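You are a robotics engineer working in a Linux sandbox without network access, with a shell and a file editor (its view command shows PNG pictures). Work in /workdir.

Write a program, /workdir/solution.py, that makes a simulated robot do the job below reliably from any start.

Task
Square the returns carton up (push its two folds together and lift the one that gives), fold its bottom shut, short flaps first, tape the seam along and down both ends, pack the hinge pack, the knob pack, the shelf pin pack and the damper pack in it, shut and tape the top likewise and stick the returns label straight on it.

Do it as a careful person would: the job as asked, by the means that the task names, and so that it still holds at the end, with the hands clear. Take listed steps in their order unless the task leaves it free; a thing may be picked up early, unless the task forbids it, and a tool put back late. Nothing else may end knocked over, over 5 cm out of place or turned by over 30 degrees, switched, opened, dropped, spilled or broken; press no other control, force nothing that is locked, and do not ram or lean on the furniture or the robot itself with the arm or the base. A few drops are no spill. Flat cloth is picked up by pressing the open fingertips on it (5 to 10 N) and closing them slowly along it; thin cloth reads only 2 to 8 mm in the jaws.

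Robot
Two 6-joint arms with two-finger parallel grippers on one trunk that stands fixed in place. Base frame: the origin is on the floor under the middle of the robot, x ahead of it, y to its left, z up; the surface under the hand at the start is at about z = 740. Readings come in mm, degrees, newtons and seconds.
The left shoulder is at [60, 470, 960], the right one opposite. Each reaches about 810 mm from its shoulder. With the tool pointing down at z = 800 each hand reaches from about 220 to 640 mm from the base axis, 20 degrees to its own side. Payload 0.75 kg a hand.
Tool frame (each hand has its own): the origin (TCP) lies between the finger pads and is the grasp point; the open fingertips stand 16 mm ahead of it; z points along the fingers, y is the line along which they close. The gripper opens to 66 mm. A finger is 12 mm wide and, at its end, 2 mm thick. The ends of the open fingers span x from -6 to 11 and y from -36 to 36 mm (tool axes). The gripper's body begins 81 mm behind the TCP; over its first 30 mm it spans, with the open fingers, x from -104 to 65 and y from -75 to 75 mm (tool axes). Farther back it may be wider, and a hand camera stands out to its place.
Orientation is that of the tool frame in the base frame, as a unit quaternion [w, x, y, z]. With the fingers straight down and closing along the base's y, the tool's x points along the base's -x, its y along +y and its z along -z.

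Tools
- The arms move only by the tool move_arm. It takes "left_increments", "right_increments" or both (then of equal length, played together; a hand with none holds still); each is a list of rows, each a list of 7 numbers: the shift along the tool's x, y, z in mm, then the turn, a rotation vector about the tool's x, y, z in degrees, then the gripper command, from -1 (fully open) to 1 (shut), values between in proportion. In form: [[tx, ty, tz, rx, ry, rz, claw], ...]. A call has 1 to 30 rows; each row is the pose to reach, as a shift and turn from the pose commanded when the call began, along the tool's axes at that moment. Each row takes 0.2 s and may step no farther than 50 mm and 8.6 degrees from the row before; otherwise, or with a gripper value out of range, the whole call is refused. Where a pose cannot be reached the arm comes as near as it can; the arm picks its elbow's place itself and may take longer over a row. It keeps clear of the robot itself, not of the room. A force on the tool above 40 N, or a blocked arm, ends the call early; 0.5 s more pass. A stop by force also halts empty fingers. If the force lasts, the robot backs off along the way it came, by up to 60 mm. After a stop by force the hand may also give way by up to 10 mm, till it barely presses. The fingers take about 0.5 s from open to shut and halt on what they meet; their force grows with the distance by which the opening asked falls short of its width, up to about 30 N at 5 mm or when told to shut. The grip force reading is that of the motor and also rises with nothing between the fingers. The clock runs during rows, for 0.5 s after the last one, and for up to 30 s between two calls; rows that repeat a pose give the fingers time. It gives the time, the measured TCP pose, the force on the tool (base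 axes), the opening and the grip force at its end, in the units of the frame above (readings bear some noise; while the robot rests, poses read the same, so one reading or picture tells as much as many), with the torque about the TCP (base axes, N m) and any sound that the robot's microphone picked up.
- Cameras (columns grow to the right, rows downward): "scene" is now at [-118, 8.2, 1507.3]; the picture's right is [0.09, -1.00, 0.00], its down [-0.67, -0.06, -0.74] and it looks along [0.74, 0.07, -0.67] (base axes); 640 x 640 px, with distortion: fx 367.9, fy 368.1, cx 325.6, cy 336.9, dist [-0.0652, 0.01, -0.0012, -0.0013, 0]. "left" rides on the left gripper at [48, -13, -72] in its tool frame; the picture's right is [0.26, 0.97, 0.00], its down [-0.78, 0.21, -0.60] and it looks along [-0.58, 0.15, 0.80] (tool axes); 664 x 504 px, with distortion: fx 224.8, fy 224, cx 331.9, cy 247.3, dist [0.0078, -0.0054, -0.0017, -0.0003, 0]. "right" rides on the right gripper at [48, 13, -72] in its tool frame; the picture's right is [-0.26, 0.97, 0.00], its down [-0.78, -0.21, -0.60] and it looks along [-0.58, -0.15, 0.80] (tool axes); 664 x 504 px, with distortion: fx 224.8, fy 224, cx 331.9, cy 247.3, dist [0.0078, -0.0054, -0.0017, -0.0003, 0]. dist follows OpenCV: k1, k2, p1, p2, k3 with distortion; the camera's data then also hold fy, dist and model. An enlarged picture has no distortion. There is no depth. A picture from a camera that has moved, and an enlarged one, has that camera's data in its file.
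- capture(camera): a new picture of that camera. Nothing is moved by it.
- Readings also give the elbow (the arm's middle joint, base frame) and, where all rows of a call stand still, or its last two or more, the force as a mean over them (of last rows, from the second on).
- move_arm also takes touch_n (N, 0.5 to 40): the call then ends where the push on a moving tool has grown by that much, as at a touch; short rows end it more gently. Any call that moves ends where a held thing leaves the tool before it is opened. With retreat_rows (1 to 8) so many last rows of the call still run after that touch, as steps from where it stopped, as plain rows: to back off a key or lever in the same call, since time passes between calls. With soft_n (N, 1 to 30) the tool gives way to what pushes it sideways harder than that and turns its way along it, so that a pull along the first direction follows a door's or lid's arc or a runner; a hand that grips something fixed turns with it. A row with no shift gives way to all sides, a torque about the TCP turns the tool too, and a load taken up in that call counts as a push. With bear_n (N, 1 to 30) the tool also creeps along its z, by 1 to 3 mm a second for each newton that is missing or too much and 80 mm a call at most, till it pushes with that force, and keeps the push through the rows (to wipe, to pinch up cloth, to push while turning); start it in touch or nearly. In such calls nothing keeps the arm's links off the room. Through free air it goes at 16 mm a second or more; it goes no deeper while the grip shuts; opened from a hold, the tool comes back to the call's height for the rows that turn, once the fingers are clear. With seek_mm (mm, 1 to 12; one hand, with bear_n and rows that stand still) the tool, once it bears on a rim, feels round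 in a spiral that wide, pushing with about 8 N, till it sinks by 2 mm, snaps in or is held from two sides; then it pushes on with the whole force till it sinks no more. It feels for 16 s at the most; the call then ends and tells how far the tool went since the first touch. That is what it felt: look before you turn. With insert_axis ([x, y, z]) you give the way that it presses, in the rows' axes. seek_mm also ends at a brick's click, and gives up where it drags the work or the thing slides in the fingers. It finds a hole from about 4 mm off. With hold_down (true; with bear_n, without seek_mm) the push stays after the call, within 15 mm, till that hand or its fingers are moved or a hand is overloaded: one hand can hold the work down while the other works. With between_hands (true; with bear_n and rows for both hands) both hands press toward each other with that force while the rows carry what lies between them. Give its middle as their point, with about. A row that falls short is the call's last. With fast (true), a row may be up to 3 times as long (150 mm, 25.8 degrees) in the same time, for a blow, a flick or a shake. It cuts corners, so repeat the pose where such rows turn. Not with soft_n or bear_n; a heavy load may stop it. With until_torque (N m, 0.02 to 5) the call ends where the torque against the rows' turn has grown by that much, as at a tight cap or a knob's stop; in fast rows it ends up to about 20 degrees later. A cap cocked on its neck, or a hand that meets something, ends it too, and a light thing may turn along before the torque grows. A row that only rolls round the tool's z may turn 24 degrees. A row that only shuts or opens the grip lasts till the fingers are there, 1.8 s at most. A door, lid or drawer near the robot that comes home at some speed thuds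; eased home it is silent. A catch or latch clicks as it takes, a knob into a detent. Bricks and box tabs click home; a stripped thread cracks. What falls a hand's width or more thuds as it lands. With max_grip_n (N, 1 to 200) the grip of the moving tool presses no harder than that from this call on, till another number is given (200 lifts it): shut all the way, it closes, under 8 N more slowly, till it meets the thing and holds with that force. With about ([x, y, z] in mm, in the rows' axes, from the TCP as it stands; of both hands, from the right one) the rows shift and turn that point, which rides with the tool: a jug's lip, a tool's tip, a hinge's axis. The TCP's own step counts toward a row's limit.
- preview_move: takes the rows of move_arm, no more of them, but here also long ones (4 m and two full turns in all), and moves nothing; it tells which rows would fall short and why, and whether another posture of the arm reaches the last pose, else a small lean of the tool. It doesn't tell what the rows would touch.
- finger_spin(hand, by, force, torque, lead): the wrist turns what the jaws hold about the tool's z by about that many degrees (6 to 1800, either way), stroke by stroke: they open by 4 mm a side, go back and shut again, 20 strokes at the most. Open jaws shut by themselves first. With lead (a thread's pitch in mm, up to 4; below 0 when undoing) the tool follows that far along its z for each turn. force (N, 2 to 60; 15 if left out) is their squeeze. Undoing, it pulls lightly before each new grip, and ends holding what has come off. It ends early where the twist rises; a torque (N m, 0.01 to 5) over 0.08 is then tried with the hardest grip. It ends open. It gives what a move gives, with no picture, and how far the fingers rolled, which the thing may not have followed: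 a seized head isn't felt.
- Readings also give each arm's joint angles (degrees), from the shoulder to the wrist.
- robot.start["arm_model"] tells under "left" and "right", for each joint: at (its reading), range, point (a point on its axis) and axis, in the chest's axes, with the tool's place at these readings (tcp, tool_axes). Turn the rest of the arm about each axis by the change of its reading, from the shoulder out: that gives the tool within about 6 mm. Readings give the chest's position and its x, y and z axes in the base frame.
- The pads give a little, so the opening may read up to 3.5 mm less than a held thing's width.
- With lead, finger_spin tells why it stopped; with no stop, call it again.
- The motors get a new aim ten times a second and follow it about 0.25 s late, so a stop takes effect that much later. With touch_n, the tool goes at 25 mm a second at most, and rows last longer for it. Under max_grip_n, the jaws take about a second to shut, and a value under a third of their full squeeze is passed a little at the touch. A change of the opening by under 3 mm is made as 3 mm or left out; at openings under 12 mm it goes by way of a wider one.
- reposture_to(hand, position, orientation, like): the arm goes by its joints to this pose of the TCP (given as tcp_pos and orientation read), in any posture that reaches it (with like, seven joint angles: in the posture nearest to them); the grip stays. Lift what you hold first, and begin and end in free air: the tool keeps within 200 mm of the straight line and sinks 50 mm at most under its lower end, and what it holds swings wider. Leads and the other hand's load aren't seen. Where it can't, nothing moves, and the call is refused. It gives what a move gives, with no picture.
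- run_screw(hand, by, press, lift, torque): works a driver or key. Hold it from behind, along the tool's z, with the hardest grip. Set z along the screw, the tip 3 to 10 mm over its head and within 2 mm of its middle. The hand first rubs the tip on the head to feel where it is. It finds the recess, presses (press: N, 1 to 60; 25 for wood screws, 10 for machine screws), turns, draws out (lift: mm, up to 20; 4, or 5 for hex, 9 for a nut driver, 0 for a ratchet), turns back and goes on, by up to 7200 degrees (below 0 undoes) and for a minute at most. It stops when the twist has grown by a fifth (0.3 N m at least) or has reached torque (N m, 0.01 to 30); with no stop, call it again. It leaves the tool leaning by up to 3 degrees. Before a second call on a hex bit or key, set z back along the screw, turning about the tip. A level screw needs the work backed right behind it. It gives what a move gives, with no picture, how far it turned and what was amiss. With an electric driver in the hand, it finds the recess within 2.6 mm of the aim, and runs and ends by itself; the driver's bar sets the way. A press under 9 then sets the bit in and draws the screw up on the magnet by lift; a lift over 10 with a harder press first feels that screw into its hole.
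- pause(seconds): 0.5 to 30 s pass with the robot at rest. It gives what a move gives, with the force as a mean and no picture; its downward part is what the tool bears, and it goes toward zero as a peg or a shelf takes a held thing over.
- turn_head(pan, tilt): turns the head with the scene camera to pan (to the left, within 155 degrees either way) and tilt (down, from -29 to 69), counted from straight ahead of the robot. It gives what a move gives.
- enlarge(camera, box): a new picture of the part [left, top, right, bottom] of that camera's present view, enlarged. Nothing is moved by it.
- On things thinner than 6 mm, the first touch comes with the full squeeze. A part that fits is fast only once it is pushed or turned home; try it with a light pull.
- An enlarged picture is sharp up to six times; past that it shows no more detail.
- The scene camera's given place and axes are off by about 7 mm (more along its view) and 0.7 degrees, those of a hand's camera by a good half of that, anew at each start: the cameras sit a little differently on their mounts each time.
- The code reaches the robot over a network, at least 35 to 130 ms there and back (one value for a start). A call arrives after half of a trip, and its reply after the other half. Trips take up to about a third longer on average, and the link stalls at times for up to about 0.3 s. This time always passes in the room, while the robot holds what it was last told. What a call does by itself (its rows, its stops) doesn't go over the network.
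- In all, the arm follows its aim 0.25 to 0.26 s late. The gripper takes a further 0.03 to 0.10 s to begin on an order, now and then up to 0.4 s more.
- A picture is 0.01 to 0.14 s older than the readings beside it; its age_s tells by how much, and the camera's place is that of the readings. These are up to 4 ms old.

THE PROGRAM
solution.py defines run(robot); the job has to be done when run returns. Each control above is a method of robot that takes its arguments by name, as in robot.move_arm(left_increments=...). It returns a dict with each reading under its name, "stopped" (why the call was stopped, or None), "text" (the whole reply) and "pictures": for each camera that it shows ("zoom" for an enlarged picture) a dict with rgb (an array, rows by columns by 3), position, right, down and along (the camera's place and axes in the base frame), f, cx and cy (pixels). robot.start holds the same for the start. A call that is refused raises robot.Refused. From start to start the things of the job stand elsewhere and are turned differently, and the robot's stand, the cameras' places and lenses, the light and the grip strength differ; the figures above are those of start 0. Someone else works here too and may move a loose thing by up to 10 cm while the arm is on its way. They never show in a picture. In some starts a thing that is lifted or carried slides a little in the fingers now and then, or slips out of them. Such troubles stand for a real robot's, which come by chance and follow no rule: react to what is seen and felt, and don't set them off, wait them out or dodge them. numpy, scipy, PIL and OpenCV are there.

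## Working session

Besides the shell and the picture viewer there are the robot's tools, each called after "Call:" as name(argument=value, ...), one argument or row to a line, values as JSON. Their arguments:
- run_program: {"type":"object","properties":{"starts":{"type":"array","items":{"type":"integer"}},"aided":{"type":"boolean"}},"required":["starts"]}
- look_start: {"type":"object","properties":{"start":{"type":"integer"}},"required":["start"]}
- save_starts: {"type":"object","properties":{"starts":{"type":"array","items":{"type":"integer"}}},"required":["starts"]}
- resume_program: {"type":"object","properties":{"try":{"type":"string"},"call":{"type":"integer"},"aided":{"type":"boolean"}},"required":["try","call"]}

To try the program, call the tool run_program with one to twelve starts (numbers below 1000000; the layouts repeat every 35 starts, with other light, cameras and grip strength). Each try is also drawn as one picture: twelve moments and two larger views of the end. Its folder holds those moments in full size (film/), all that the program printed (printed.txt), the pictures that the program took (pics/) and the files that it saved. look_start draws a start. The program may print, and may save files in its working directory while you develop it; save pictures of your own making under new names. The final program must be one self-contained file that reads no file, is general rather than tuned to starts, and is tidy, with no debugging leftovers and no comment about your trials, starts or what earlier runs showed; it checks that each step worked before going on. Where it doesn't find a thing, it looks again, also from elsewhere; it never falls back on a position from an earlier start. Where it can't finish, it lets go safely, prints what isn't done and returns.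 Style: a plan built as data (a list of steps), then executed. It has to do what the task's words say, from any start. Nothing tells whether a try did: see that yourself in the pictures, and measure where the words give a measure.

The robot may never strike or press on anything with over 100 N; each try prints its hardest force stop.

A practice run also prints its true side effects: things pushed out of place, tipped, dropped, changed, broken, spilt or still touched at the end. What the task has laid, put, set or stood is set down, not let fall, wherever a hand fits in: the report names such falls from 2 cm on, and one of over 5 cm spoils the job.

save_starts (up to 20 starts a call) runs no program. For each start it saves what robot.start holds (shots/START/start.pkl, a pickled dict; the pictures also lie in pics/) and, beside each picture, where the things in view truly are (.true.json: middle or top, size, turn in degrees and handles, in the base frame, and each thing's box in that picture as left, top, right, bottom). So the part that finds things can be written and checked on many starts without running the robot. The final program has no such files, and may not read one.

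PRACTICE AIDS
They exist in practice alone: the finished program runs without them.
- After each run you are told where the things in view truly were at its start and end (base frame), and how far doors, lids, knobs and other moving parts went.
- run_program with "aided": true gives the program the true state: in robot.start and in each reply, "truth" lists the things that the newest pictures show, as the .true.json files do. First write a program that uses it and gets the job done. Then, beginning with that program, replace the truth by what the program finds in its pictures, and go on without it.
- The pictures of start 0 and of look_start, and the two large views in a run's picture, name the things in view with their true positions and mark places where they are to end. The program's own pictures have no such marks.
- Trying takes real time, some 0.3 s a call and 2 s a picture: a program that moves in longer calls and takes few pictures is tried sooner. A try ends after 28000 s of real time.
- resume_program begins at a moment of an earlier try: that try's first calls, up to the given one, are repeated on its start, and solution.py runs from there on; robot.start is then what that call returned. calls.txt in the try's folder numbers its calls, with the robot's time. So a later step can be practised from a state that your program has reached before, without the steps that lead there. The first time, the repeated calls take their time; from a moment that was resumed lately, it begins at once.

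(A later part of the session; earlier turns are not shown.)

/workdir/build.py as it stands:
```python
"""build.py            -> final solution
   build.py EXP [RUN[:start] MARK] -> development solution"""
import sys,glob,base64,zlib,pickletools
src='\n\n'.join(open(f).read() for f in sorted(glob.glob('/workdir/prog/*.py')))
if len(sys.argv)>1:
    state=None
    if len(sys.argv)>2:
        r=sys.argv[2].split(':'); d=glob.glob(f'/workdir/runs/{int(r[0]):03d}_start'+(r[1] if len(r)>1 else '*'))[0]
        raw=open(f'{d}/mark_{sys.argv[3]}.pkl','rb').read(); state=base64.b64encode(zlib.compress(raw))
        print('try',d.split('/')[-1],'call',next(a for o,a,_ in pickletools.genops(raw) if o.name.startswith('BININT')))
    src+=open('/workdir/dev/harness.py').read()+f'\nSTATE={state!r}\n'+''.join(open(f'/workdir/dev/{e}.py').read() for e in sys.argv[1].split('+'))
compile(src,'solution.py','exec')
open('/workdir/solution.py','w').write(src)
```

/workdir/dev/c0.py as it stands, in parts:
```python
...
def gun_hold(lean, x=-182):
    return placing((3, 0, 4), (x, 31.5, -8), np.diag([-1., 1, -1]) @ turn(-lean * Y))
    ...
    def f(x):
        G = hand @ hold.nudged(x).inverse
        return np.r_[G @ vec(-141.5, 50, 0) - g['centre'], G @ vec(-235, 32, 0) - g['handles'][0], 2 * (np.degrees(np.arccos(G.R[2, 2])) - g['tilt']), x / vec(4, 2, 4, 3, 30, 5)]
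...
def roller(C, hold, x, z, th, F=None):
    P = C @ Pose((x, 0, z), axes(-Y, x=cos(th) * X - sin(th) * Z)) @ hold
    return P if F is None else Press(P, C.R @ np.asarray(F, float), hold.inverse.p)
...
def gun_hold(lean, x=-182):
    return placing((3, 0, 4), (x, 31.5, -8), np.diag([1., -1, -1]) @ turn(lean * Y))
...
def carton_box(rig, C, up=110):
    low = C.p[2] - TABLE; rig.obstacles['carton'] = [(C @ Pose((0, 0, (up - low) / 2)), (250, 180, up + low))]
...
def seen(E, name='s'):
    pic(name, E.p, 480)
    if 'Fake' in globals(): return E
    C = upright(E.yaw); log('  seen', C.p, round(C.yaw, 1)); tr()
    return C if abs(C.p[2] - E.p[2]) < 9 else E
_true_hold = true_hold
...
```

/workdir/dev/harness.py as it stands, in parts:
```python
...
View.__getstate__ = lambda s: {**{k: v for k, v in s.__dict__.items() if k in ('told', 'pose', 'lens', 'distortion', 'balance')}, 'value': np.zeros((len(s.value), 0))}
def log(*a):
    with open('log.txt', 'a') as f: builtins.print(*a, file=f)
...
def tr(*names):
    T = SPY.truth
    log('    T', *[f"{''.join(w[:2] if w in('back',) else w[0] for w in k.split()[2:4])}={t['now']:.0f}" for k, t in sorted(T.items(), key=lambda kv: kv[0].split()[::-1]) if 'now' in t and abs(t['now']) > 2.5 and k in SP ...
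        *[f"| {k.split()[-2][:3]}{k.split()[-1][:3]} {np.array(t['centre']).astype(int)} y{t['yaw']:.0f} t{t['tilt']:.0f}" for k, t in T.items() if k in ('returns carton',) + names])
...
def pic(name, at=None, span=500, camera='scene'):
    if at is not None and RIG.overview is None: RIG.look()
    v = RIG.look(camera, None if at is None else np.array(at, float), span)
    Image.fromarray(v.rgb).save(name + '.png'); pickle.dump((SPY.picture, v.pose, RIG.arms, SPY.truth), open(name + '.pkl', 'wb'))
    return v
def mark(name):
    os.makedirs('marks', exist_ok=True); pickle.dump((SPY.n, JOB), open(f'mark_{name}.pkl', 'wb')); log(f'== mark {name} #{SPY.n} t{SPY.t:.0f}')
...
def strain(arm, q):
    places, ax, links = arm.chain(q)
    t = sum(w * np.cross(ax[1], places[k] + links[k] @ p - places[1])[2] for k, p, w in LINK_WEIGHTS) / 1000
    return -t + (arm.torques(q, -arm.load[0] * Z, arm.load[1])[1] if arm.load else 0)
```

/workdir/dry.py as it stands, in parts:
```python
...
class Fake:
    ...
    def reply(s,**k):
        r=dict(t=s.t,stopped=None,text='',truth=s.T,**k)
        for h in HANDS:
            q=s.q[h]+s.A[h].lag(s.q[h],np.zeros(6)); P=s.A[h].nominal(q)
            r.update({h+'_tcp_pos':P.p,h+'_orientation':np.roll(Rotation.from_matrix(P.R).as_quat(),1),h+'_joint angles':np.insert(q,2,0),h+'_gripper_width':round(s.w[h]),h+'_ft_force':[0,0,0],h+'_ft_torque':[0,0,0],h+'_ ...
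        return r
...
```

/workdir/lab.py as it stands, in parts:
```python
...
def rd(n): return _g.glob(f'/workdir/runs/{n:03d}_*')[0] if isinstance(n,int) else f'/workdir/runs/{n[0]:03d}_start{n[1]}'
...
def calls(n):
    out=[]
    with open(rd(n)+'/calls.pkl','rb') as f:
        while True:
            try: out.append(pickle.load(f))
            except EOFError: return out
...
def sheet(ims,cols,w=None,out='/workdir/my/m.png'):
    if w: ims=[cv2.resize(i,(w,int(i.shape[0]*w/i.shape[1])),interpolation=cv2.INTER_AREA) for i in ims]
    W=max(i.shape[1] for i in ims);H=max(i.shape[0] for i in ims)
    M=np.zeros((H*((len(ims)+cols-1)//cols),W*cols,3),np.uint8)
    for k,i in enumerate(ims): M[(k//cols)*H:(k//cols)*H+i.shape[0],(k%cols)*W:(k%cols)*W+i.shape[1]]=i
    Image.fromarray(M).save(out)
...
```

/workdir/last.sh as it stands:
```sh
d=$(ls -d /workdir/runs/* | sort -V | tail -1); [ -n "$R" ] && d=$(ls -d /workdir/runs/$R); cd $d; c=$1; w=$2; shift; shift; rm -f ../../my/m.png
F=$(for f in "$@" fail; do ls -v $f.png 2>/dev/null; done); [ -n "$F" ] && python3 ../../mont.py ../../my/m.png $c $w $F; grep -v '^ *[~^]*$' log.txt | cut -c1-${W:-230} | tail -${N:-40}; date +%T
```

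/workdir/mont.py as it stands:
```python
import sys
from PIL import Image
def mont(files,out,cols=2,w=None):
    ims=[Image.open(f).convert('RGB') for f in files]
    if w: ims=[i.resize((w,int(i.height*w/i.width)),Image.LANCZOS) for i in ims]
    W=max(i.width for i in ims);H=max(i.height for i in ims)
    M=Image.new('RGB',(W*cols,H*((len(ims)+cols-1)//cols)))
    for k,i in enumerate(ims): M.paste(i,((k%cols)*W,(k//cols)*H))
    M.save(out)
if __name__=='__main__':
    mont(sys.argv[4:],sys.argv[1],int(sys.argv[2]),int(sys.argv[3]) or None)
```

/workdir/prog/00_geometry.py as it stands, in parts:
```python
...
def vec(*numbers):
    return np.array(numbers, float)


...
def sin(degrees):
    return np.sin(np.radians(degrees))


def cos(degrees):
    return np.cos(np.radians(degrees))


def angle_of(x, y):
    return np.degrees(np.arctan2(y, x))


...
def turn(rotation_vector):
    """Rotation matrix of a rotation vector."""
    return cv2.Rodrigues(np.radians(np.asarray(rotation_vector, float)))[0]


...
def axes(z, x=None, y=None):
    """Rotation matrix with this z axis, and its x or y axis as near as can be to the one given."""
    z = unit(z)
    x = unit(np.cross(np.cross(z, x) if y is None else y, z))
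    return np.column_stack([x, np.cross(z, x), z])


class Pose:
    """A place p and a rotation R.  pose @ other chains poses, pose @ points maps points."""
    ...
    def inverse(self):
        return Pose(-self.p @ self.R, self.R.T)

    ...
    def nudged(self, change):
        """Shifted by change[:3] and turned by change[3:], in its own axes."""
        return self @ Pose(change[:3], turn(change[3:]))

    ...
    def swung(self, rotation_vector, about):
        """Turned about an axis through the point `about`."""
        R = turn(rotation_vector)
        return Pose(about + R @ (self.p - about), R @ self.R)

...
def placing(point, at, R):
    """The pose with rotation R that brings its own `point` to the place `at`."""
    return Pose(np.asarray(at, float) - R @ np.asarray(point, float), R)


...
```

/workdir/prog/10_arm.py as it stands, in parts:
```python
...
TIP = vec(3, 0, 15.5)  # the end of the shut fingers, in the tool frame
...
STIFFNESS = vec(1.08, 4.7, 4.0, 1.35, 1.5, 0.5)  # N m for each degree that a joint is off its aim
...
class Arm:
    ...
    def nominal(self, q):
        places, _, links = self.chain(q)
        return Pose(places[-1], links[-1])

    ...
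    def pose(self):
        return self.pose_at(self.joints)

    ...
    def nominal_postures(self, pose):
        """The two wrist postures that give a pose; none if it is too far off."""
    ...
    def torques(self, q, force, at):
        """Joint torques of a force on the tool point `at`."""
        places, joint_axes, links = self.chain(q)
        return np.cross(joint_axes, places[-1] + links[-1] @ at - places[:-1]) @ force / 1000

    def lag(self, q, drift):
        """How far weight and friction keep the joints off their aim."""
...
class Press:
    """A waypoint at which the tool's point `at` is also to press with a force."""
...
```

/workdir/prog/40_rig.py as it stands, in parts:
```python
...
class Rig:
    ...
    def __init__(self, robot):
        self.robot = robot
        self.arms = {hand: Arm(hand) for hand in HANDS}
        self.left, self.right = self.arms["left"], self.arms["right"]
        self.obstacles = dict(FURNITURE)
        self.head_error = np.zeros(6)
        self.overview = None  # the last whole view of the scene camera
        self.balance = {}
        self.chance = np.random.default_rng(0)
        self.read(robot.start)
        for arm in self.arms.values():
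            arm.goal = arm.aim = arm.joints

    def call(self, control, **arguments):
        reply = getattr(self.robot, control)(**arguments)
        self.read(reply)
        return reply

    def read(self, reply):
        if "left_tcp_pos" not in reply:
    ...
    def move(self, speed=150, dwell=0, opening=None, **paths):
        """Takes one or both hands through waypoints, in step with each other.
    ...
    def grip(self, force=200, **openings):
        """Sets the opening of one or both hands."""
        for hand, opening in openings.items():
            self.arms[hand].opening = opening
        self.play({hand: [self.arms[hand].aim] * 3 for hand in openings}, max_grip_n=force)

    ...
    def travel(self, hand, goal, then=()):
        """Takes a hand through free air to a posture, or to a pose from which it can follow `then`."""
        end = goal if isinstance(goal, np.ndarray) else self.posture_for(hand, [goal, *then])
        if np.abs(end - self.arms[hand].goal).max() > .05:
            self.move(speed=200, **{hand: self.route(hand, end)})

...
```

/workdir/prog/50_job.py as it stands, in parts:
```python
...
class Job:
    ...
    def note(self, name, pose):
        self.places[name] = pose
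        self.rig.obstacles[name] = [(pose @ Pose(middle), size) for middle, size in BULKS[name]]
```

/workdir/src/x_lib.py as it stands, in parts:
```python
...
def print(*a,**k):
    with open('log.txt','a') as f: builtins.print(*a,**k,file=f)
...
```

View /workdir/my/m.png

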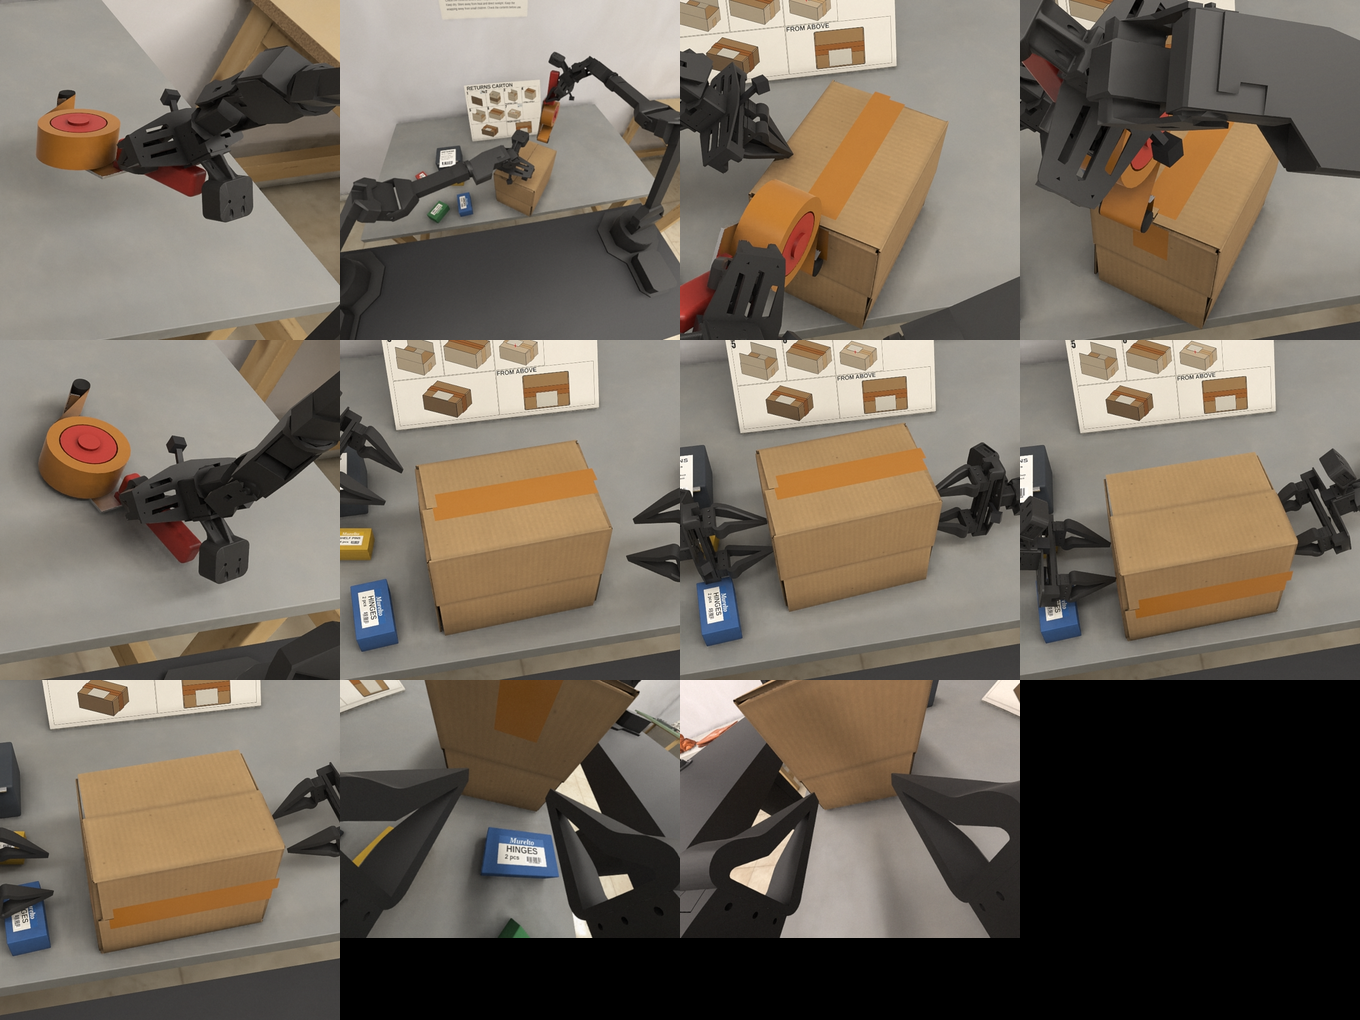

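```bash
cd /workdir && python3 - <<'E'
exec(open('lab.py').read())
def im(r,n): return np.array(Image.open(f'{rd(r)}/{n}.png'))
import os
print(sorted(f for f in os.listdir(rd(43)) if f.endswith('png')), sorted(f for f in os.listdir(rd(44)) if f.endswith('png')))
sheet([im(51,'b2')[100:400,230:530],im(51,'b5')[150:550,120:520],im(51,'cright'),im(43,'b2'),im(43,'b4'),im(43,'c0')],3,450)
E
grep -h "heard\|roller" runs/043_start0/log.txt | cut -c1-100
```

```text
['b2.png', 'b4.png', 'b5.png', 'b6.png', 'b7.png', 'b8.png', 'b9.png', 'c0.png', 'film.png', 's.png'] ['b0.png', 'fail.png', 'film.png', 's.png']
   roller [134.8  -1.1  -3.6] th 91.1 n [  0.2 -57.3   0.1]
   roller [125.5  -0.9  62.3] th 87.2 n [ -1.1 -57.3   0.1]
#130 move_arm: heard: rip, rip
   roller [37.4 -2.1 64.1] th 84.8 n [ -1.2 -57.3   0.1]
#132 move_arm: heard: rip
#136 move_arm: heard: rip, rip
#137 move_arm: heard: rip, rip
   roller [-111.3    1.    64.1] th 41.2 n [ -0.7 -57.3   0. ]
#138 move_arm: heard: rip
   roller [-136.7    1.8   27.8] th 36.3 n [ -1.6 -57.2  -2. ]
#140 move_arm: heard: rip
   roller [-135.9    2.3  -23.2] th 36.3 n [ -1.6 -57.2  -2. ]
   roller [-138.2   -0.2  -24.5] th 47.7 n [ -2.4 -57.2  -1. ]
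   roller [-146.     3.6  -20.4] th 55.8 n [ -1.8 -57.2  -2. ]
   roller [-156.7    1.3  -14.8] th 65.3 n [ -3.3 -57.2  -1. ]
   roller [-191.4   -1.4  -24.6] th 65.0 n [ -2.8 -57.2   0. ]
#150 move_arm: heard: snap
   roller [-191.9  -98.8    7.2] th 65.3 n [ -3.2 -57.2  -1. ]
```

View /workdir/my/m.png

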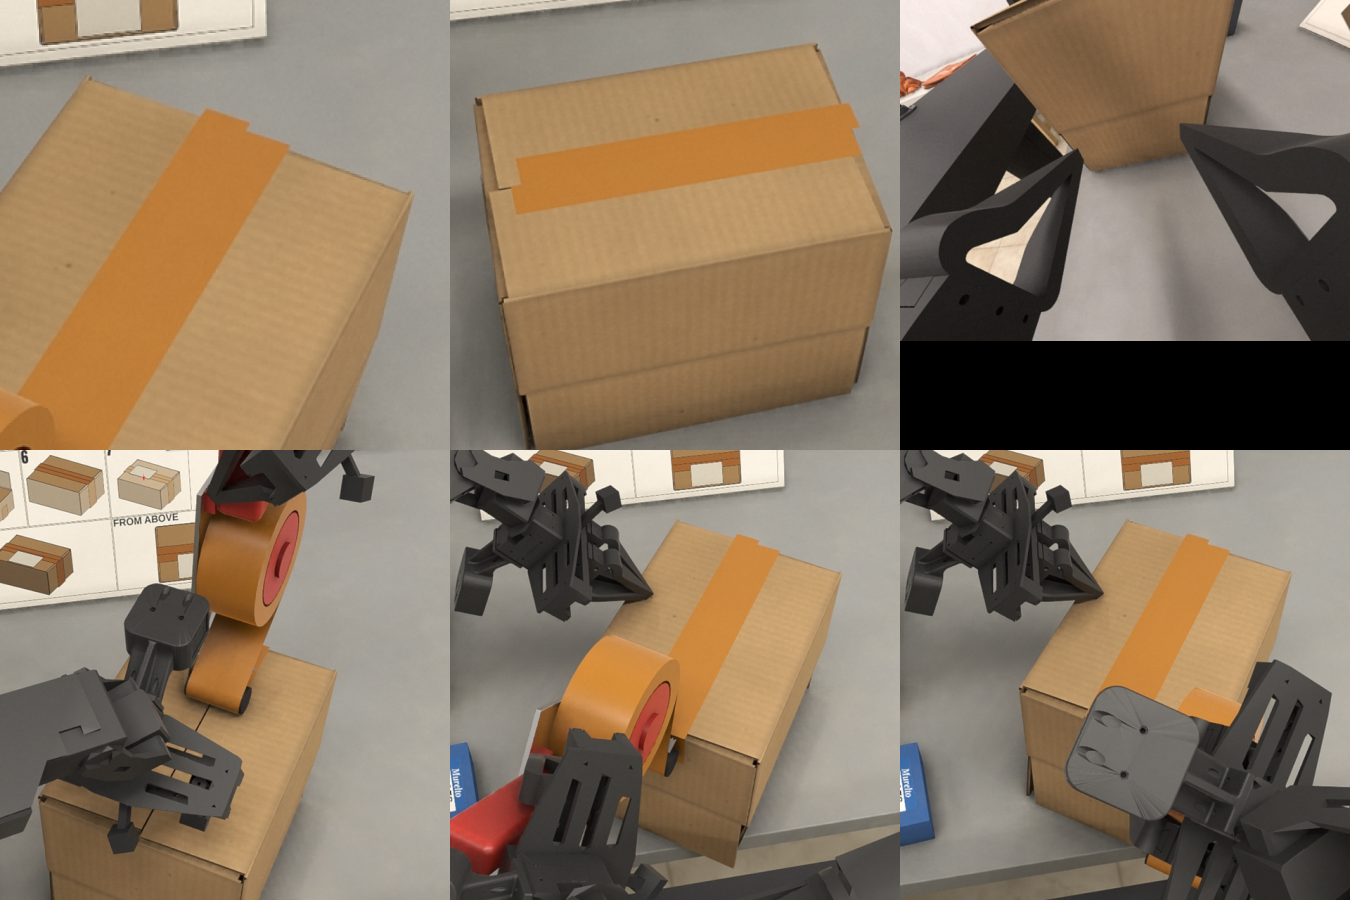

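```bash
cd /workdir && python3 - <<'E'
exec(open('lab.py').read())
for n,name,k,rep in calls(51):
    if n in (128,): print({a:b for a,b in rep.items() if a not in('truth','text') and not a.startswith(('left','right'))})
    if 118<=n<=133 and name=='move_arm': print(n,rep['right_ft_force'],rep['right_ft_torque'],rep['right_gripper_width'])
E
python3 - <<'E'
s=open('/workdir/prog/40_rig.py').read()
s=s.replace("""        self.balance = {}
""","""        self.balance = {}
        self.heard = ""  # the sounds since this was last emptied
""").replace("""        self.read(reply)
        return reply
""","""        self.read(reply)
        self.heard += str(reply.get("heard", ""))
        return reply
""")
open('/workdir/prog/40_rig.py','w').write(s)
s=open('/workdir/dev/harness.py').read()
s=s.replace("def log(*a):","Rig.heard = ''\ndef log(*a):")
open('/workdir/dev/harness.py','w').write(s)
E
cat > dev/t7.py <<'E'
def experiment(job, rig):
    C = seen(Pose((400, -165, 876), turn(-38 * Z))); hold = job.hold
    R = lambda *a: roller(C, hold, *a)
    def go(*a, speed=40, see=None):
        rig.move(speed=speed, right=R(*a))
        if see: pic(see, C @ vec(a[0], 0, 50), 300)
        g = SPY.truth.get('red tape gun'); h = hold
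        if g and 'Fake' not in globals():
            L = log; globals()['log'] = lambda *a: 0; h = _true_hold(rig, hold); globals()['log'] = L
        G = C.inverse @ rig.right.pose @ h.inverse
        log('>', SPY.n, np.array(a[:3]), '->', G.p, angle_of(G.R[0, 0], -G.R[2, 0]).round(1), 'strain', strain(rig.right, rig.right.goal).round(1))
    for th, F in ((93, 9), (100, 6), (108, 6), (116, 6)):
        rig.heard = ''
        go(160, 5, th, speed=100); go(135.6, 5, th, -F * X); go(135.6, 32, th, -F * X)
        if rig.heard: break
    def arc(s, b, th, F=6): n = vec(s * cos(b), 0, sin(b)); p = vec(s * 113, 0, 43.5) + 22.6 * n; return p[0], p[2], th, -F * n
    for b in (0, 30, 60, 90): go(*arc(1, b, th - b / 6))
    go(70, 66.1, 86, -7 * Z); go(30, 66.1, 86, -7 * Z)
    side = C @ placing(TIP, (-40, 64, 54.1), axes(-vec(-.5, .87, 1.05), x=Z))
    rig.move(speed=60, left=[rig.left.target, rig.left.target + 50 * Z - 20 * C.R[:, 0]])
    rig.grip(left=0); rig.travel('left', side + 50 * Z, [side]); rig.move(speed=60, left=[side, Press(side, -16 * Z)]); tr(); mark('side')
    go(-40, 66.1, 66, -7 * Z); go(-85, 66.1, 50, -7 * Z)
    for b in (90, 70, 45, 20, 0): go(*arc(-1, b, 36 + b / 15), see=f'b{b}' if b in (45, 0) else None)
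    for z in (30, 15, 0): go(-135.6, z, 35, 6 * X)
    for th in (42, 48, 54, 60): go(-123.6 - max(12, 29 * sin(th - 24.4)), 0, th, 6 * X)
    go(-180, 0, 60); rig.move(right=R(-180, 60, 60) - 170 * C.R[:, 1]); pic('c0', C.p, 400)
E
python3 build.py c0+t7 51 bgun && python3 dry.py | cut -c1-100 | head -16
```

```text
118 [9.4, 1.2, -2.0] [0.0, 0.16, 0.06] 21.8
119 [12.2, 0.0, -1.4] [-0.35, -0.51, 0.04] 21.8
120 [9.2, 2.3, -0.7] [0.12, 0.09, 0.07] 21.8
121 [5.4, 2.8, 4.4] [0.08, 0.11, 0.06] 21.8
122 [5.4, 1.7, 4.4] [0.06, 0.11, 0.03] 21.8
123 [5.8, 3.1, 5.0] [0.05, 0.15, 0.06] 21.8
124 [5.7, 1.8, 4.6] [0.07, 0.1, 0.02] 21.8
125 [3.8, 1.8, 1.3] [0.14, 0.05, 0.0] 21.8
126 [-1.2, -4.9, -1.2] [0.01, -0.27, 0.08] 21.8
127 [0.2, -6.0, -2.3] [-0.06, 0.05, -0.02] 21.8
{'stopped': None, 't': 294.3, 'chest position': [-0.2, 0.1, 960.2], 'chest axes': [[1.0, 0.0, 0.0004], [0.0, 1.0, -0.0002], [-0.0004, 0.0002, 1.0]], 'head pan, tilt': [-9.9, 52.0], 'heard': 'snap, rip'}
128 [-4.2, 5.2, -0.7] [0.42, 0.64, -0.25] 21.8
129 [-5.6, 3.3, -0.6] [0.34, 0.63, -0.26] 22.1
131 [-4.0, 11.1, 1.0] [0.37, 0.39, -0.15] 22.1
132 [-0.1, -6.1, -5.7] [0.2, 0.04, 0.11] 22.1
133 [0.6, 0.8, -7.0] [0.29, 0.05, 0.11] 22.1
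try 051_start0 call 117
> 119 [160   5  93] -> [160.    4.2  17.4] 92.1 strain 8.3
> 120 [135.6   5.   93. ] -> [85.2 12.2 15.1] 96.1 strain 8.0
> 121 [135.6  32.   93. ] -> [87.1 15.6 49.1] 95.7 strain 7.9
> 122 [160   5 100] -> [162.3   4.5   6.5] 100.0 strain 8.8
> 123 [135.6   5.  100. ] -> [101.9   9.8  17.2] 101.8 strain 8.5
> 124 [135.6  32.  100. ] -> [104.5  12.   49.3] 101.2 strain 8.4
> 125 [160   5 108] -> [161.6   4.1   6. ] 108.2 strain 9.4
> 126 [135.6   5.  108. ] -> [101.9  10.8  19.9] 109.7 strain 9.0
> 127 [135.6  32.  108. ] -> [105.2  11.   48.4] 109.2 strain 9.0
> 128 [160   5 116] -> [160.2   3.7   6.1] 116.6 strain 10.1
> 129 [135.6   5.  116. ] -> [103.2  10.6  21.6] 117.5 strain 9.6
> 130 [135.6  32.  116. ] -> [106.3   9.9  46.2] 117.2 strain 9.6
> 131 [135.6  43.5 116. ] -> [105.7   9.2  46.6] 118.2 strain 9.6
> 132 [132.6  54.8 111. ] -> [107.    5.3  63.4] 111.6 strain 9.2
> 133 [124.3  63.1 106. ] -> [110.7   0.7  66.3] 105.9 strain 8.7
> 134 [113.   66.1 101. ] -> [114.7  -3.8  66.7] 100.0 strain 8.2
```

Call:
resume_program(
  try="051_start0",
  call=117,
  aided=true,
)

```text
start 0: the program ran to its end; ended at 320 s after 33 calls; force stops 0; side effects: returns carton back bottom is still touched; returns gun is still touched; picture: runs/052_start0/film.png
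truly, at the start (base frame, mm): returns carton middle [450.0, -65.0, 742.0], turned -90.0 degrees; hinge pack middle [348.0, 120.0, 759.0], turned -171.0 degrees; returns carton inside top [405.0, -65.0, 828.0], turned -90.0 degrees; knob pack middle [331.0, 227.0, 758.0], turned 142.0 degrees; shelf pin pack middle [495.0, 147.0, 755.0], turned -100.0 degrees; damper pack middle [528.0, 309.0, 756.0], turned 36.0 degrees; returns label middle [595.0, 180.0, 815.0], turned -90.0 degrees; returns carton front bottom flap middle [356.0, -65.0, 742.0], turned to 0.0 degrees (shut 90.0, open 0.0); returns carton left bottom flap middle [360.0, -30.0, 749.0], turned to 0.0 degrees (shut 90.0, open 0.0); returns carton back bottom flap middle [356.0, -235.0, 752.0], turned to 0.0 degrees (shut 90.0, open 0.0); label feeder middle [621.0, 180.0, 777.0], turned -90.0 degrees; returns carton left wall middle [450.0, -30.0, 749.0], turned to 2.0 degrees (shut 90.0, open 0.0); returns carton back wall middle [450.0, -235.0, 752.0], turned to 178.0 degrees (shut 90.0, open 0.0); returns carton left top flap middle [540.0, -30.0, 749.0], turned to 0.0 degrees (shut 90.0, open 0.0); returns carton front top flap middle [544.0, -65.0, 742.0], turned to 0.0 degrees (shut 90.0, open 0.0); returns carton back top flap middle [544.0, -235.0, 752.0], turned to 0.0 degrees (shut 90.0, open 0.0)
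truly, at the end (base frame, mm): returns carton middle [343.0, -234.0, 876.0], turned -37.0 degrees; hinge pack middle [349.0, 114.0, 759.0], turned -175.0 degrees; returns carton inside top [396.0, -165.0, 921.0], turned -37.0 degrees; knob pack middle [331.0, 227.0, 758.0], turned 142.0 degrees; shelf pin pack middle [495.0, 147.0, 755.0], turned -100.0 degrees; damper pack middle [528.0, 309.0, 756.0], turned 36.0 degrees; returns label middle [595.0, 180.0, 815.0], turned -90.0 degrees; returns carton back bottom flap middle [427.0, -134.0, 927.0], turned to 90.3 degrees (shut 90.0, open 0.0); red tape gun middle [121.0, -182.0, 1082.0], turned -61.0 degrees; returns carton back wall middle [454.0, -100.0, 876.0], turned to 92.3 degrees (shut 90.0, open 0.0); returns carton left bottom flap middle [335.0, -121.0, 923.0], turned to 90.0 degrees (shut 90.0, open 0.0); returns carton left wall middle [302.0, -93.0, 876.0], turned to 87.7 degrees (shut 90.0, open 0.0); returns carton front bottom flap middle [369.0, -200.0, 927.0], turned to 90.2 degrees (shut 90.0, open 0.0); returns carton right bottom flap middle [462.0, -214.0, 923.0], turned to 90.0 degrees (shut 90.0, open 0.0); returns carton back top flap middle [454.0, -99.0, 783.0], turned to -0.9 degrees (shut 90.0, open 0.0); returns carton left top flap middle [301.0, -93.0, 787.0], turned to -0.2 degrees (shut 90.0, open 0.0)
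truly, parts that move: returns carton front bottom flap turns from 90 (shut) to 0 (open) degrees: 0 at the start, 0 to 90.3 on the way, 90.2 at the end; returns carton left bottom flap turns from 90 (shut) to 0 (open) degrees: 0 at the start, 0 to 90 on the way, 90 at the end; returns carton back bottom flap turns from 90 (shut) to 0 (open) degrees: 0 at the start, 0 to 90.3 on the way, 90.3 at the end; returns carton left wall turns from 90 (shut) to 0 (open) degrees: 2 at the start, 2 to 87.8 on the way, 87.7 at the end; returns carton back wall turns from 90 (shut) to 0 (open) degrees: 178 at the start, 92.2 to 178 on the way, 92.3 at the end; returns carton left top flap turns from 90 (shut) to 0 (open) degrees: 0 at the start, -0.2 to 0 on the way, -0.2 at the end; returns carton front top flap turns from 90 (shut) to 0 (open) degrees: 0 at the start, 0 to 1.6 on the way, 1.6 at the end; returns carton back top flap turns from 90 (shut) to 0 (open) degrees: 0 at the start, -1 to 0.8 on the way, -0.9 at the end
```

```bash
cd /workdir && W=120 N=70 ./last.sh 3 400 'b*' 'c0'
```

```text
  seen [ 398.7 -166.3  876.3] -38.3
    T bab=90 fb=90 lb=90 rb=90 lw=88 | retcar [ 344 -233  876] y-37 t90
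> 119 [160   5  93] -> [159.4  -0.2   4. ] 93.1 strain 8.2
#120 move_arm: heard: rip
> 120 [135.6   5.   93. ] -> [135.    2.9  -2.2] 88.2 strain 7.9
#121 move_arm: heard: rip
> 121 [135.6  32.   93. ] -> [135.1  -0.3  25.1] 87.7 strain 7.9
> 122 [135.6  43.5  93. ] -> [134.4   3.6  39.8] 88.2 strain 7.9
> 123 [132.6  54.8  88. ] -> [133.5   1.2  44.8] 84.0 strain 7.5
> 124 [124.3  63.1  83. ] -> [133.8  -0.8  50.7] 78.3 strain 7.1
> 125 [113.   66.1  78. ] -> [130.9  -7.9  55.6] 74.0 strain 6.7
#126 move_arm: heard: rip
> 126 [70.  66.1 86. ] -> [126.8 -16.3  59. ] 75.3 strain 6.7
#127 move_arm: heard: snap, rip
> 127 [30.  66.1 86. ] -> [ 33.3 -11.3  65.4] 86.1 strain 6.4
    T bab=90 fb=90 lb=90 rb=90 lw=88 | retcar [ 343 -234  876] y-37 t90
== mark side #131 t289
#132 move_arm: heard: rip, rip, rip
> 132 [-40.   66.1  66. ] -> [-31.9 -10.2  65. ] 64.7 strain 6.0
#133 move_arm: heard: rip, rip
> 133 [-85.   66.1  50. ] -> [-80.4 -11.1  64.6] 48.7 strain 6.8
#134 move_arm: heard: rip, rip
> 134 [-113.    66.1   42. ] -> [-107.8  -11.    64.9] 40.6 strain 7.5
> 135 [-120.7   64.7   40.7] -> [-108.1  -10.1   65.6] 38.6 strain 7.6
> 137 [-129.    59.5   39. ] -> [-107.9   -9.9   64.4] 36.7 strain 7.9
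> 138 [-134.2   51.2   37.3] -> [-106.3   -8.5   63.3] 34.1 strain 8.0
#139 move_arm: heard: rip
> 140 [-135.6   43.5   36. ] -> [-100.3   -7.5   64.5] 30.8 strain 8.1
> 141 [-135.6   30.    35. ] -> [-93.2  -7.8  64.7] 25.1 strain 8.2
> 142 [-135.6   15.    35. ] -> [-87.9 -10.2  63.5] 21.5 strain 8.2
#143 move_arm: heard: rip
> 143 [-135.6    0.    35. ] -> [-82.6 -22.3  65.2] 16.6 strain 8.3
> 144 [-135.6    0.    42. ] -> [-73.7 -25.9  67.5] 22.6 strain 7.9
> 145 [-135.6    0.    48. ] -> [-66.7 -33.4  66.4] 28.1 strain 7.5
> 146 [-137.9    0.    54. ] -> [-60.6 -43.5  68.3] 32.8 strain 7.2
> 147 [-140.5    0.    60. ] -> [-55.7 -51.1  69.2] 36.4 strain 6.9
> 148 [-180    0   60] -> [-111.   -58.3   69.9] 34.8 strain 7.4
#149 move_arm: heard: snap
05:18:20
```

View /workdir/my/m.png

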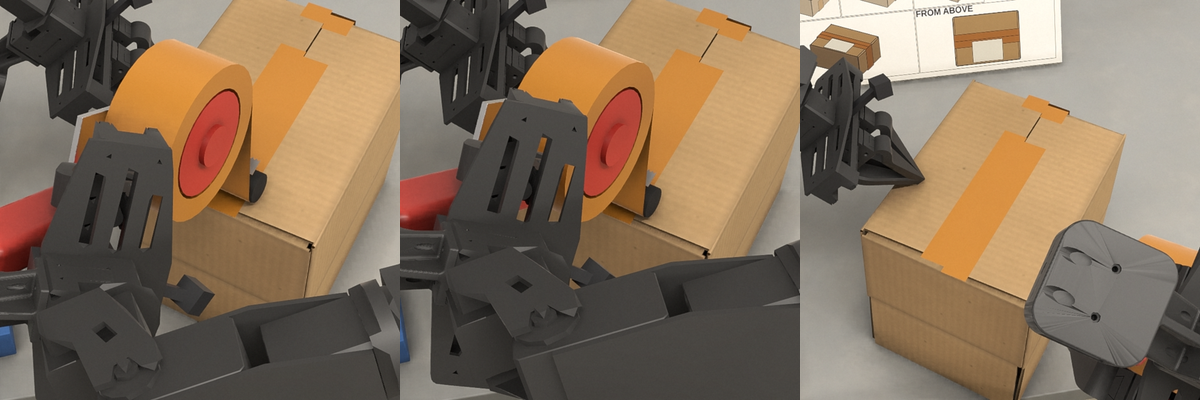

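```bash
cd /workdir && cat > my/grip.py <<'E'
exec(open('lab.py').read())
import sys
r=int(sys.argv[1]); src=sys.argv[2:4]
n,J=pickle.load(open(f'{rd(int(src[0]))}/mark_{src[1]}.pkl','rb')); rig=J.rig; a=rig.right; hold=J.hold
C=Pose((399,-166,876.3),turn(-38.2*Z)); log=lambda *a:0
for n,name,k,rep in calls(r):
    if name=='move_arm' and 'right_increments' in k:
        P=a.nominal(a.aim).nudged(np.array(k['right_increments'][-1][:6])); a.aim=min(a.nominal_postures(P),key=lambda q:abs(q-a.aim).sum())
        rig.read(rep); SPY=types.SimpleNamespace(truth={t['name']:t for t in rep['truth']})
        if 'red tape gun' not in SPY.truth: continue
        g=SPY.truth['red tape gun']; G0=a.pose@hold.inverse; piv=vec(-182,31.5,-8)
        def G_(x): return G0@placing(piv,piv+x[:3],turn(x[3:]))
        x=least_squares(lambda x: np.r_[G_(x)@vec(-141.5,50,0)-g['centre'],G_(x)@vec(-235,32,0)-g['handles'][0],2*(np.degrees(np.arccos(G_(x).R[2,2]))-g['tilt']),x/vec(4,2,4,5,30,30)],np.zeros(6)).x
        tau=(a.aim+a.lag(a.joints,np.zeros(6))-a.joints)*STIFFNESS
        Jt=np.column_stack([a.torques(a.joints,C.R[:,i],hold.inverse.p) for i in range(3)])
        w=1/((a.lag(a.joints,np.zeros(6))-a.lag(a.joints,np.ones(6)))*STIFFNESS)
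        F=np.linalg.lstsq(Jt*w[:,None],tau*w,rcond=None)[0]; H=C.inverse@G0
        print(n,'rigid',H.p,round(angle_of(H.R[0,0],-H.R[2,0]),1),'true',C.inverse@G_(x).p,'rot',x[3:],'F',F,'M',round(np.cross(-piv,H.R.T@-F)[2]/1000,2),rep['right_gripper_width'],rep.get('heard',''))
E
python3 my/grip.py 52 51 bgun; python3 - <<'E'
exec(open('/workdir/lab.py').read())
E
```

```text
119 rigid [159.1  -1.1   4. ] 93.1 true [159.4  -0.9   4. ] rot [-0.2  0.1 -0. ] F [ 0.3  1.  -1.3] M -0.12 21.8 
120 rigid [118.5   0.8   1.8] 93.2 true [135.7   3.4  -2.4] rot [0.7 0.4 5.3] F [-7.  -3.9 13.8] M 1.86 22.8 rip
121 rigid [117.3   0.3  29.2] 93.1 true [135.8   0.1  24.9] rot [ 0.  -0.3  5.7] F [-6.9 -4.4 17.5] M 2.0 22.8 rip
122 rigid [117.3   2.5  43.6] 93.5 true [135.1   4.1  39.6] rot [0.8 0.1 5.5] F [-3.9 -3.7 11.9] M 1.24 22.8 
123 rigid [116.5  -0.3  47.5] 89.2 true [134.3   1.4  44.6] rot [1.6 0.  5.5] F [-2.4  0.2  4.6] M 0.57 22.8 
124 rigid [116.2  -2.9  52.2] 83.7 true [134.8  -1.1  50.6] rot [0.7 0.3 5.8] F [-2.5 -2.   3.1] M 0.5 22.8 
125 rigid [117.1  -8.   55.7] 78.2 true [131.6  -8.4  55.7] rot [-0.1 -0.3  4.5] F [-0.4  2.7 -5.4] M 0.12 22.4 
126 rigid [104.  -13.4  59.1] 82.1 true [127.8 -16.7  59.1] rot [-0.3 -1.3  7.2] F [ -9.8 -11.9  28.5] M 2.0 23.5 rip
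127 rigid [34.2 -2.8 65.4] 85.6 true [ 33.1 -11.9  65.4] rot [-0.1 -3.  -0.5] F [-1.1  0.6 -8.5] M 0.05 21.8 snap, rip
132 rigid [-32.4  -1.   64.8] 65.0 true [-31.9 -10.5  64.9] rot [-0.9 -3.2  0.3] F [ -1.9   1.3 -12.7] M 0.94 21.8 rip, rip, rip
133 rigid [-81.6  -1.7  63.8] 49.2 true [-80.4 -11.4  64.6] rot [-0.7 -3.2  0.4] F [ -0.9   1.  -10. ] M 1.1 21.8 rip, rip
134 rigid [-109.8   -0.9   63.8] 41.4 true [-107.7  -11.3   65. ] rot [ 0.4 -3.7  0.8] F [-0.8 -2.4 -8.1] M 1.06 21.8 rip, rip
135 rigid [-111.    -1.    64.1] 39.7 true [-108.   -10.4   65.7] rot [-0.5 -3.1  1.1] F [-0.3 -0.8 -5.9] M 0.75 21.8 
136 rigid [-108.9   -0.9   63.6] 37.1 true [-107.9  -10.1   64.4] rot [-0.2 -3.2  0.5] F [-0.2 -0.8 -6.6] M 0.85 21.8 
138 rigid [-106.7    0.8   63.9] 34.3 true [-106.3   -8.7   63.4] rot [-0.2 -3.3  0.3] F [ 0.1 -0.9 -9.4] M 1.23 21.8 
139 rigid [-102.2    2.    63. ] 31.7 true [-100.2   -7.7   64.7] rot [-0.1 -3.3  0.9] F [  0.1  -2.6 -12.3] M 1.7 21.8 rip
141 rigid [-100.     2.4   55. ] 29.1 true [-92.8  -8.1  65.3] rot [-0.  -3.6  4.1] F [  0.1  -1.2 -19.6] M 2.8 22.4 
142 rigid [-98.8   3.   45.6] 28.3 true [-87.3 -10.6  64.5] rot [-0.6 -4.6  6.9] F [  0.6  -1.4 -23.4] M 3.34 23.5 
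143 rigid [-98.3   5.   32.8] 27.4 true [-82.2 -22.5  66.1] rot [-8.2 -8.6 10.2] F [  0.7  -2.1 -26.7] M 3.86 24.8 rip
144 rigid [-95.4   4.2  33.1] 34.7 true [-73.1 -26.1  68.3] rot [-10.4  -9.4  11.2] F [  1.5  -0.5 -28.5] M 3.56 24.8 
145 rigid [-92.2   4.1  30.8] 41.0 true [-66.2 -33.6  67. ] rot [-11.8 -11.6  11.6] F [  1.1   0.6 -27.7] M 3.07 25.5 
146 rigid [-91.9   4.7  29.5] 47.4 true [-60.  -43.7  68.9] rot [-13.1 -15.1  12.7] F [  0.3   0.4 -29.6] M 2.9 25.8 
147 rigid [-92.6   4.9  27.2] 53.0 true [-54.9 -51.2  69.9] rot [-13.6 -17.7  14.2] F [  0.5   3.7 -34.2] M 2.76 26.5 
148 rigid [-152.4    5.7   20.4] 53.8 true [-110.2  -58.3   70.6] rot [-14.5 -21.2  15.1] F [ -2.5   3.2 -42.8] M 3.87 27.2 
149 rigid [-178.8 -172.8   57.7] 60.6 true [-189.2 -208.7   59. ] rot [ -0.3 -10.3  -2.4] F [ 0.8 -1.7  3.6] M -0.36 22.1 snap
```

```bash
cd /workdir && python3 - <<'E'
exec(open('lab.py').read())
def im(r,n): return np.array(Image.open(f'{rd(r)}/{n}.png'))
sheet([im(52,'c0')[370:490,170:290],im(52,'c0')[130:250,320:440],im(50,'bg')[175:285,230:340],im(52,'b0')[220:380,320:480]],4,330)
E
cat > dev/t7.py <<'E'
def roller(C, hold, x, z, th, F=(0, 0, 0)):
    G = Pose((x, 0, z), axes(-Y, x=cos(th) * X - sin(th) * Z)); grip = hold @ vec(3, 0, 4)
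    M = np.cross(grip, G.R.T @ F)[2] / 1000 - .004 * np.cross(vec(-120, 50, 0) - grip, G.R[2])[2]
    give = np.sign(M) * max(abs(M) - .65, 0) * 9
    return Press(C @ G @ hold.swung(-give * Z, grip), C.R @ np.asarray(F, float), hold.inverse.p)
def experiment(job, rig):
    C = seen(Pose((400, -165, 876), turn(-38 * Z))); hold = job.hold
    R = lambda *a: roller(C, hold, *a)
    def go(*a, speed=40, see=None, **k):
        rig.move(speed=speed, right=R(*a), **k)
        if see: pic(see, C @ vec(a[0], 0, 50), 300)
        log('>', SPY.n, *a)
    held = rig.left.target
    go(150, -4, 96, speed=100); go(135.6, -4, 96); go(135.6, -4, 96, -7.5 * X, left=Press(held, C.R @ vec(3, 0, -20)))
    go(135.6, 42, 96, (-7.5, 0, 1)); go(137, 44, 94, left=Press(held, -18 * Z)); go(136, 71, 90); go(112, 71, 88); go(112, 66.1, 88, -9 * Z)
    go(30, 66.1, 86, (-1.2, 0, -9))
    side = C @ placing(TIP, (-40, 64, 54.1), axes(-vec(-.5, .87, 1.05), x=Z))
    rig.move(speed=60, left=[rig.left.target, rig.left.target + 50 * Z - 20 * C.R[:, 0]])
    rig.grip(left=0); rig.travel('left', side + 50 * Z, [side]); rig.move(speed=60, left=[side, Press(side, -18 * Z)]); tr(); mark('side')
    go(-112, 66.1, 60, (-1.2, 0, -9)); go(-112, 70, 56); go(-141, 70, 42); go(-141, 38, 36); go(-135.6, 38, 35, 8 * X, left=Press(side, C.R @ vec(-3, 0, -18)))
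    go(-135.6, -4, 35, (8, 0, -1)); mark('down')
    for th in (42, 47, 51, 55, 59): go(-123.6 - max(12, 29 * sin(th - 24.4)), -4, th, 6 * X)
    go(-145, -4, 56, left=Press(side, -18 * Z)); go(-180, 0, 56); rig.move(right=R(-180, 60, 60).pose - 170 * C.R[:, 1]); pic('c0', C.p, 400)
    rig.move(left=[side, side + 60 * Z + 40 * C.R[:, 1]]); carton_box(rig, C, 56); home = job.places['tape gun']
    p = home @ gun_hold(35); rig.travel('right', p + 110 * Z, [p])
    rig.move(speed=50, right=[p + 45 * Z, p]); rig.right.load = None; rig.right.carried = np.zeros((0, 4)); rig.move(right=p); rig.grip(right=44); rig.move(right=p + 90 * Z); job.note('tape gun', home)
    rig.travel('right', C @ Pose((190, -30, 60), axes((-.2, .3, -1), x=X))); pic('c1', camera='right'); pic('c2', C.p, 400); mark('taped')
E
python3 build.py c0+t7 51 bgun && python3 dry.py | cut -c1-100 | grep -v '^>'
```

```text
try 051_start0 call 117
    !! #151 right near table: -43
```

View /workdir/my/m.png

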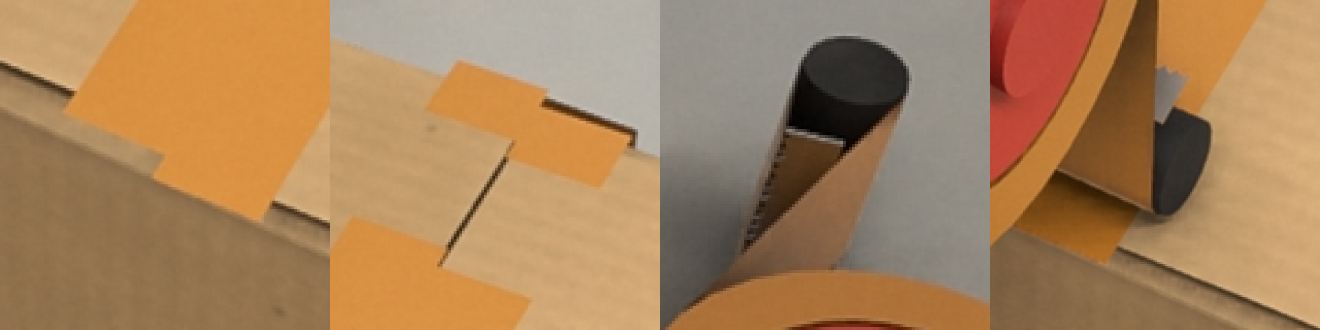

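Call:
resume_program(
  try="051_start0",
  call=117,
  aided=true,
)

```text
start 0: the program ran to its end; ended at 356 s after 41 calls; force stops 0; side effects: none; picture: runs/053_start0/film.png
truly, at the start (base frame, mm): returns carton middle [450.0, -65.0, 742.0], turned -90.0 degrees; hinge pack middle [348.0, 120.0, 759.0], turned -171.0 degrees; returns carton inside top [405.0, -65.0, 828.0], turned -90.0 degrees; knob pack middle [331.0, 227.0, 758.0], turned 142.0 degrees; shelf pin pack middle [495.0, 147.0, 755.0], turned -100.0 degrees; damper pack middle [528.0, 309.0, 756.0], turned 36.0 degrees; returns label middle [595.0, 180.0, 815.0], turned -90.0 degrees; returns carton front bottom flap middle [356.0, -65.0, 742.0], turned to 0.0 degrees (shut 90.0, open 0.0); returns carton left bottom flap middle [360.0, -30.0, 749.0], turned to 0.0 degrees (shut 90.0, open 0.0); returns carton back bottom flap middle [356.0, -235.0, 752.0], turned to 0.0 degrees (shut 90.0, open 0.0); label feeder middle [621.0, 180.0, 777.0], turned -90.0 degrees; returns carton left wall middle [450.0, -30.0, 749.0], turned to 2.0 degrees (shut 90.0, open 0.0); returns carton back wall middle [450.0, -235.0, 752.0], turned to 178.0 degrees (shut 90.0, open 0.0); returns carton left top flap middle [540.0, -30.0, 749.0], turned to 0.0 degrees (shut 90.0, open 0.0); returns carton front top flap middle [544.0, -65.0, 742.0], turned to 0.0 degrees (shut 90.0, open 0.0); returns carton back top flap middle [544.0, -235.0, 752.0], turned to 0.0 degrees (shut 90.0, open 0.0)
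truly, at the end (base frame, mm): returns carton middle [345.0, -231.0, 876.0], turned -37.0 degrees; hinge pack middle [349.0, 114.0, 759.0], turned -175.0 degrees; returns carton inside top [397.0, -162.0, 921.0], turned -37.0 degrees; knob pack middle [331.0, 227.0, 758.0], turned 142.0 degrees; shelf pin pack middle [495.0, 147.0, 755.0], turned -100.0 degrees; damper pack middle [528.0, 309.0, 756.0], turned 36.0 degrees; returns label middle [595.0, 180.0, 815.0], turned -90.0 degrees; returns carton right wall middle [497.0, -237.0, 876.0], turned to 87.8 degrees (shut 90.0, open 0.0); returns carton back bottom flap middle [428.0, -131.0, 927.0], turned to 90.3 degrees (shut 90.0, open 0.0); returns carton right bottom flap middle [463.0, -210.0, 923.0], turned to 90.0 degrees (shut 90.0, open 0.0); returns carton back wall middle [454.0, -96.0, 876.0], turned to 92.2 degrees (shut 90.0, open 0.0); returns carton left bottom flap middle [336.0, -117.0, 923.0], turned to 90.0 degrees (shut 90.0, open 0.0); returns carton right top flap middle [497.0, -237.0, 787.0], turned to 0.2 degrees (shut 90.0, open 0.0); returns carton front bottom flap middle [371.0, -196.0, 927.0], turned to 90.2 degrees (shut 90.0, open 0.0); returns carton left wall middle [303.0, -90.0, 876.0], turned to 87.8 degrees (shut 90.0, open 0.0); returns carton back top flap middle [454.0, -97.0, 783.0], turned to 0.6 degrees (shut 90.0, open 0.0)
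truly, parts that move: returns carton front bottom flap turns from 90 (shut) to 0 (open) degrees: 0 at the start, 0 to 90.3 on the way, 90.2 at the end; returns carton left bottom flap turns from 90 (shut) to 0 (open) degrees: 0 at the start, 0 to 90 on the way, 90 at the end; returns carton back bottom flap turns from 90 (shut) to 0 (open) degrees: 0 at the start, 0 to 90.3 on the way, 90.3 at the end; returns carton left wall turns from 90 (shut) to 0 (open) degrees: 2 at the start, 2 to 87.8 on the way, 87.8 at the end; returns carton back wall turns from 90 (shut) to 0 (open) degrees: 178 at the start, 92.2 to 178 on the way, 92.2 at the end; returns carton left top flap turns from 90 (shut) to 0 (open) degrees: 0 at the start, -0.2 to 0 on the way, -0.2 at the end; returns carton front top flap turns from 90 (shut) to 0 (open) degrees: 0 at the start, 0 to 1.5 on the way, 0.7 at the end; returns carton back top flap turns from 90 (shut) to 0 (open) degrees: 0 at the start, -0.4 to 2.1 on the way, 0.6 at the end
```

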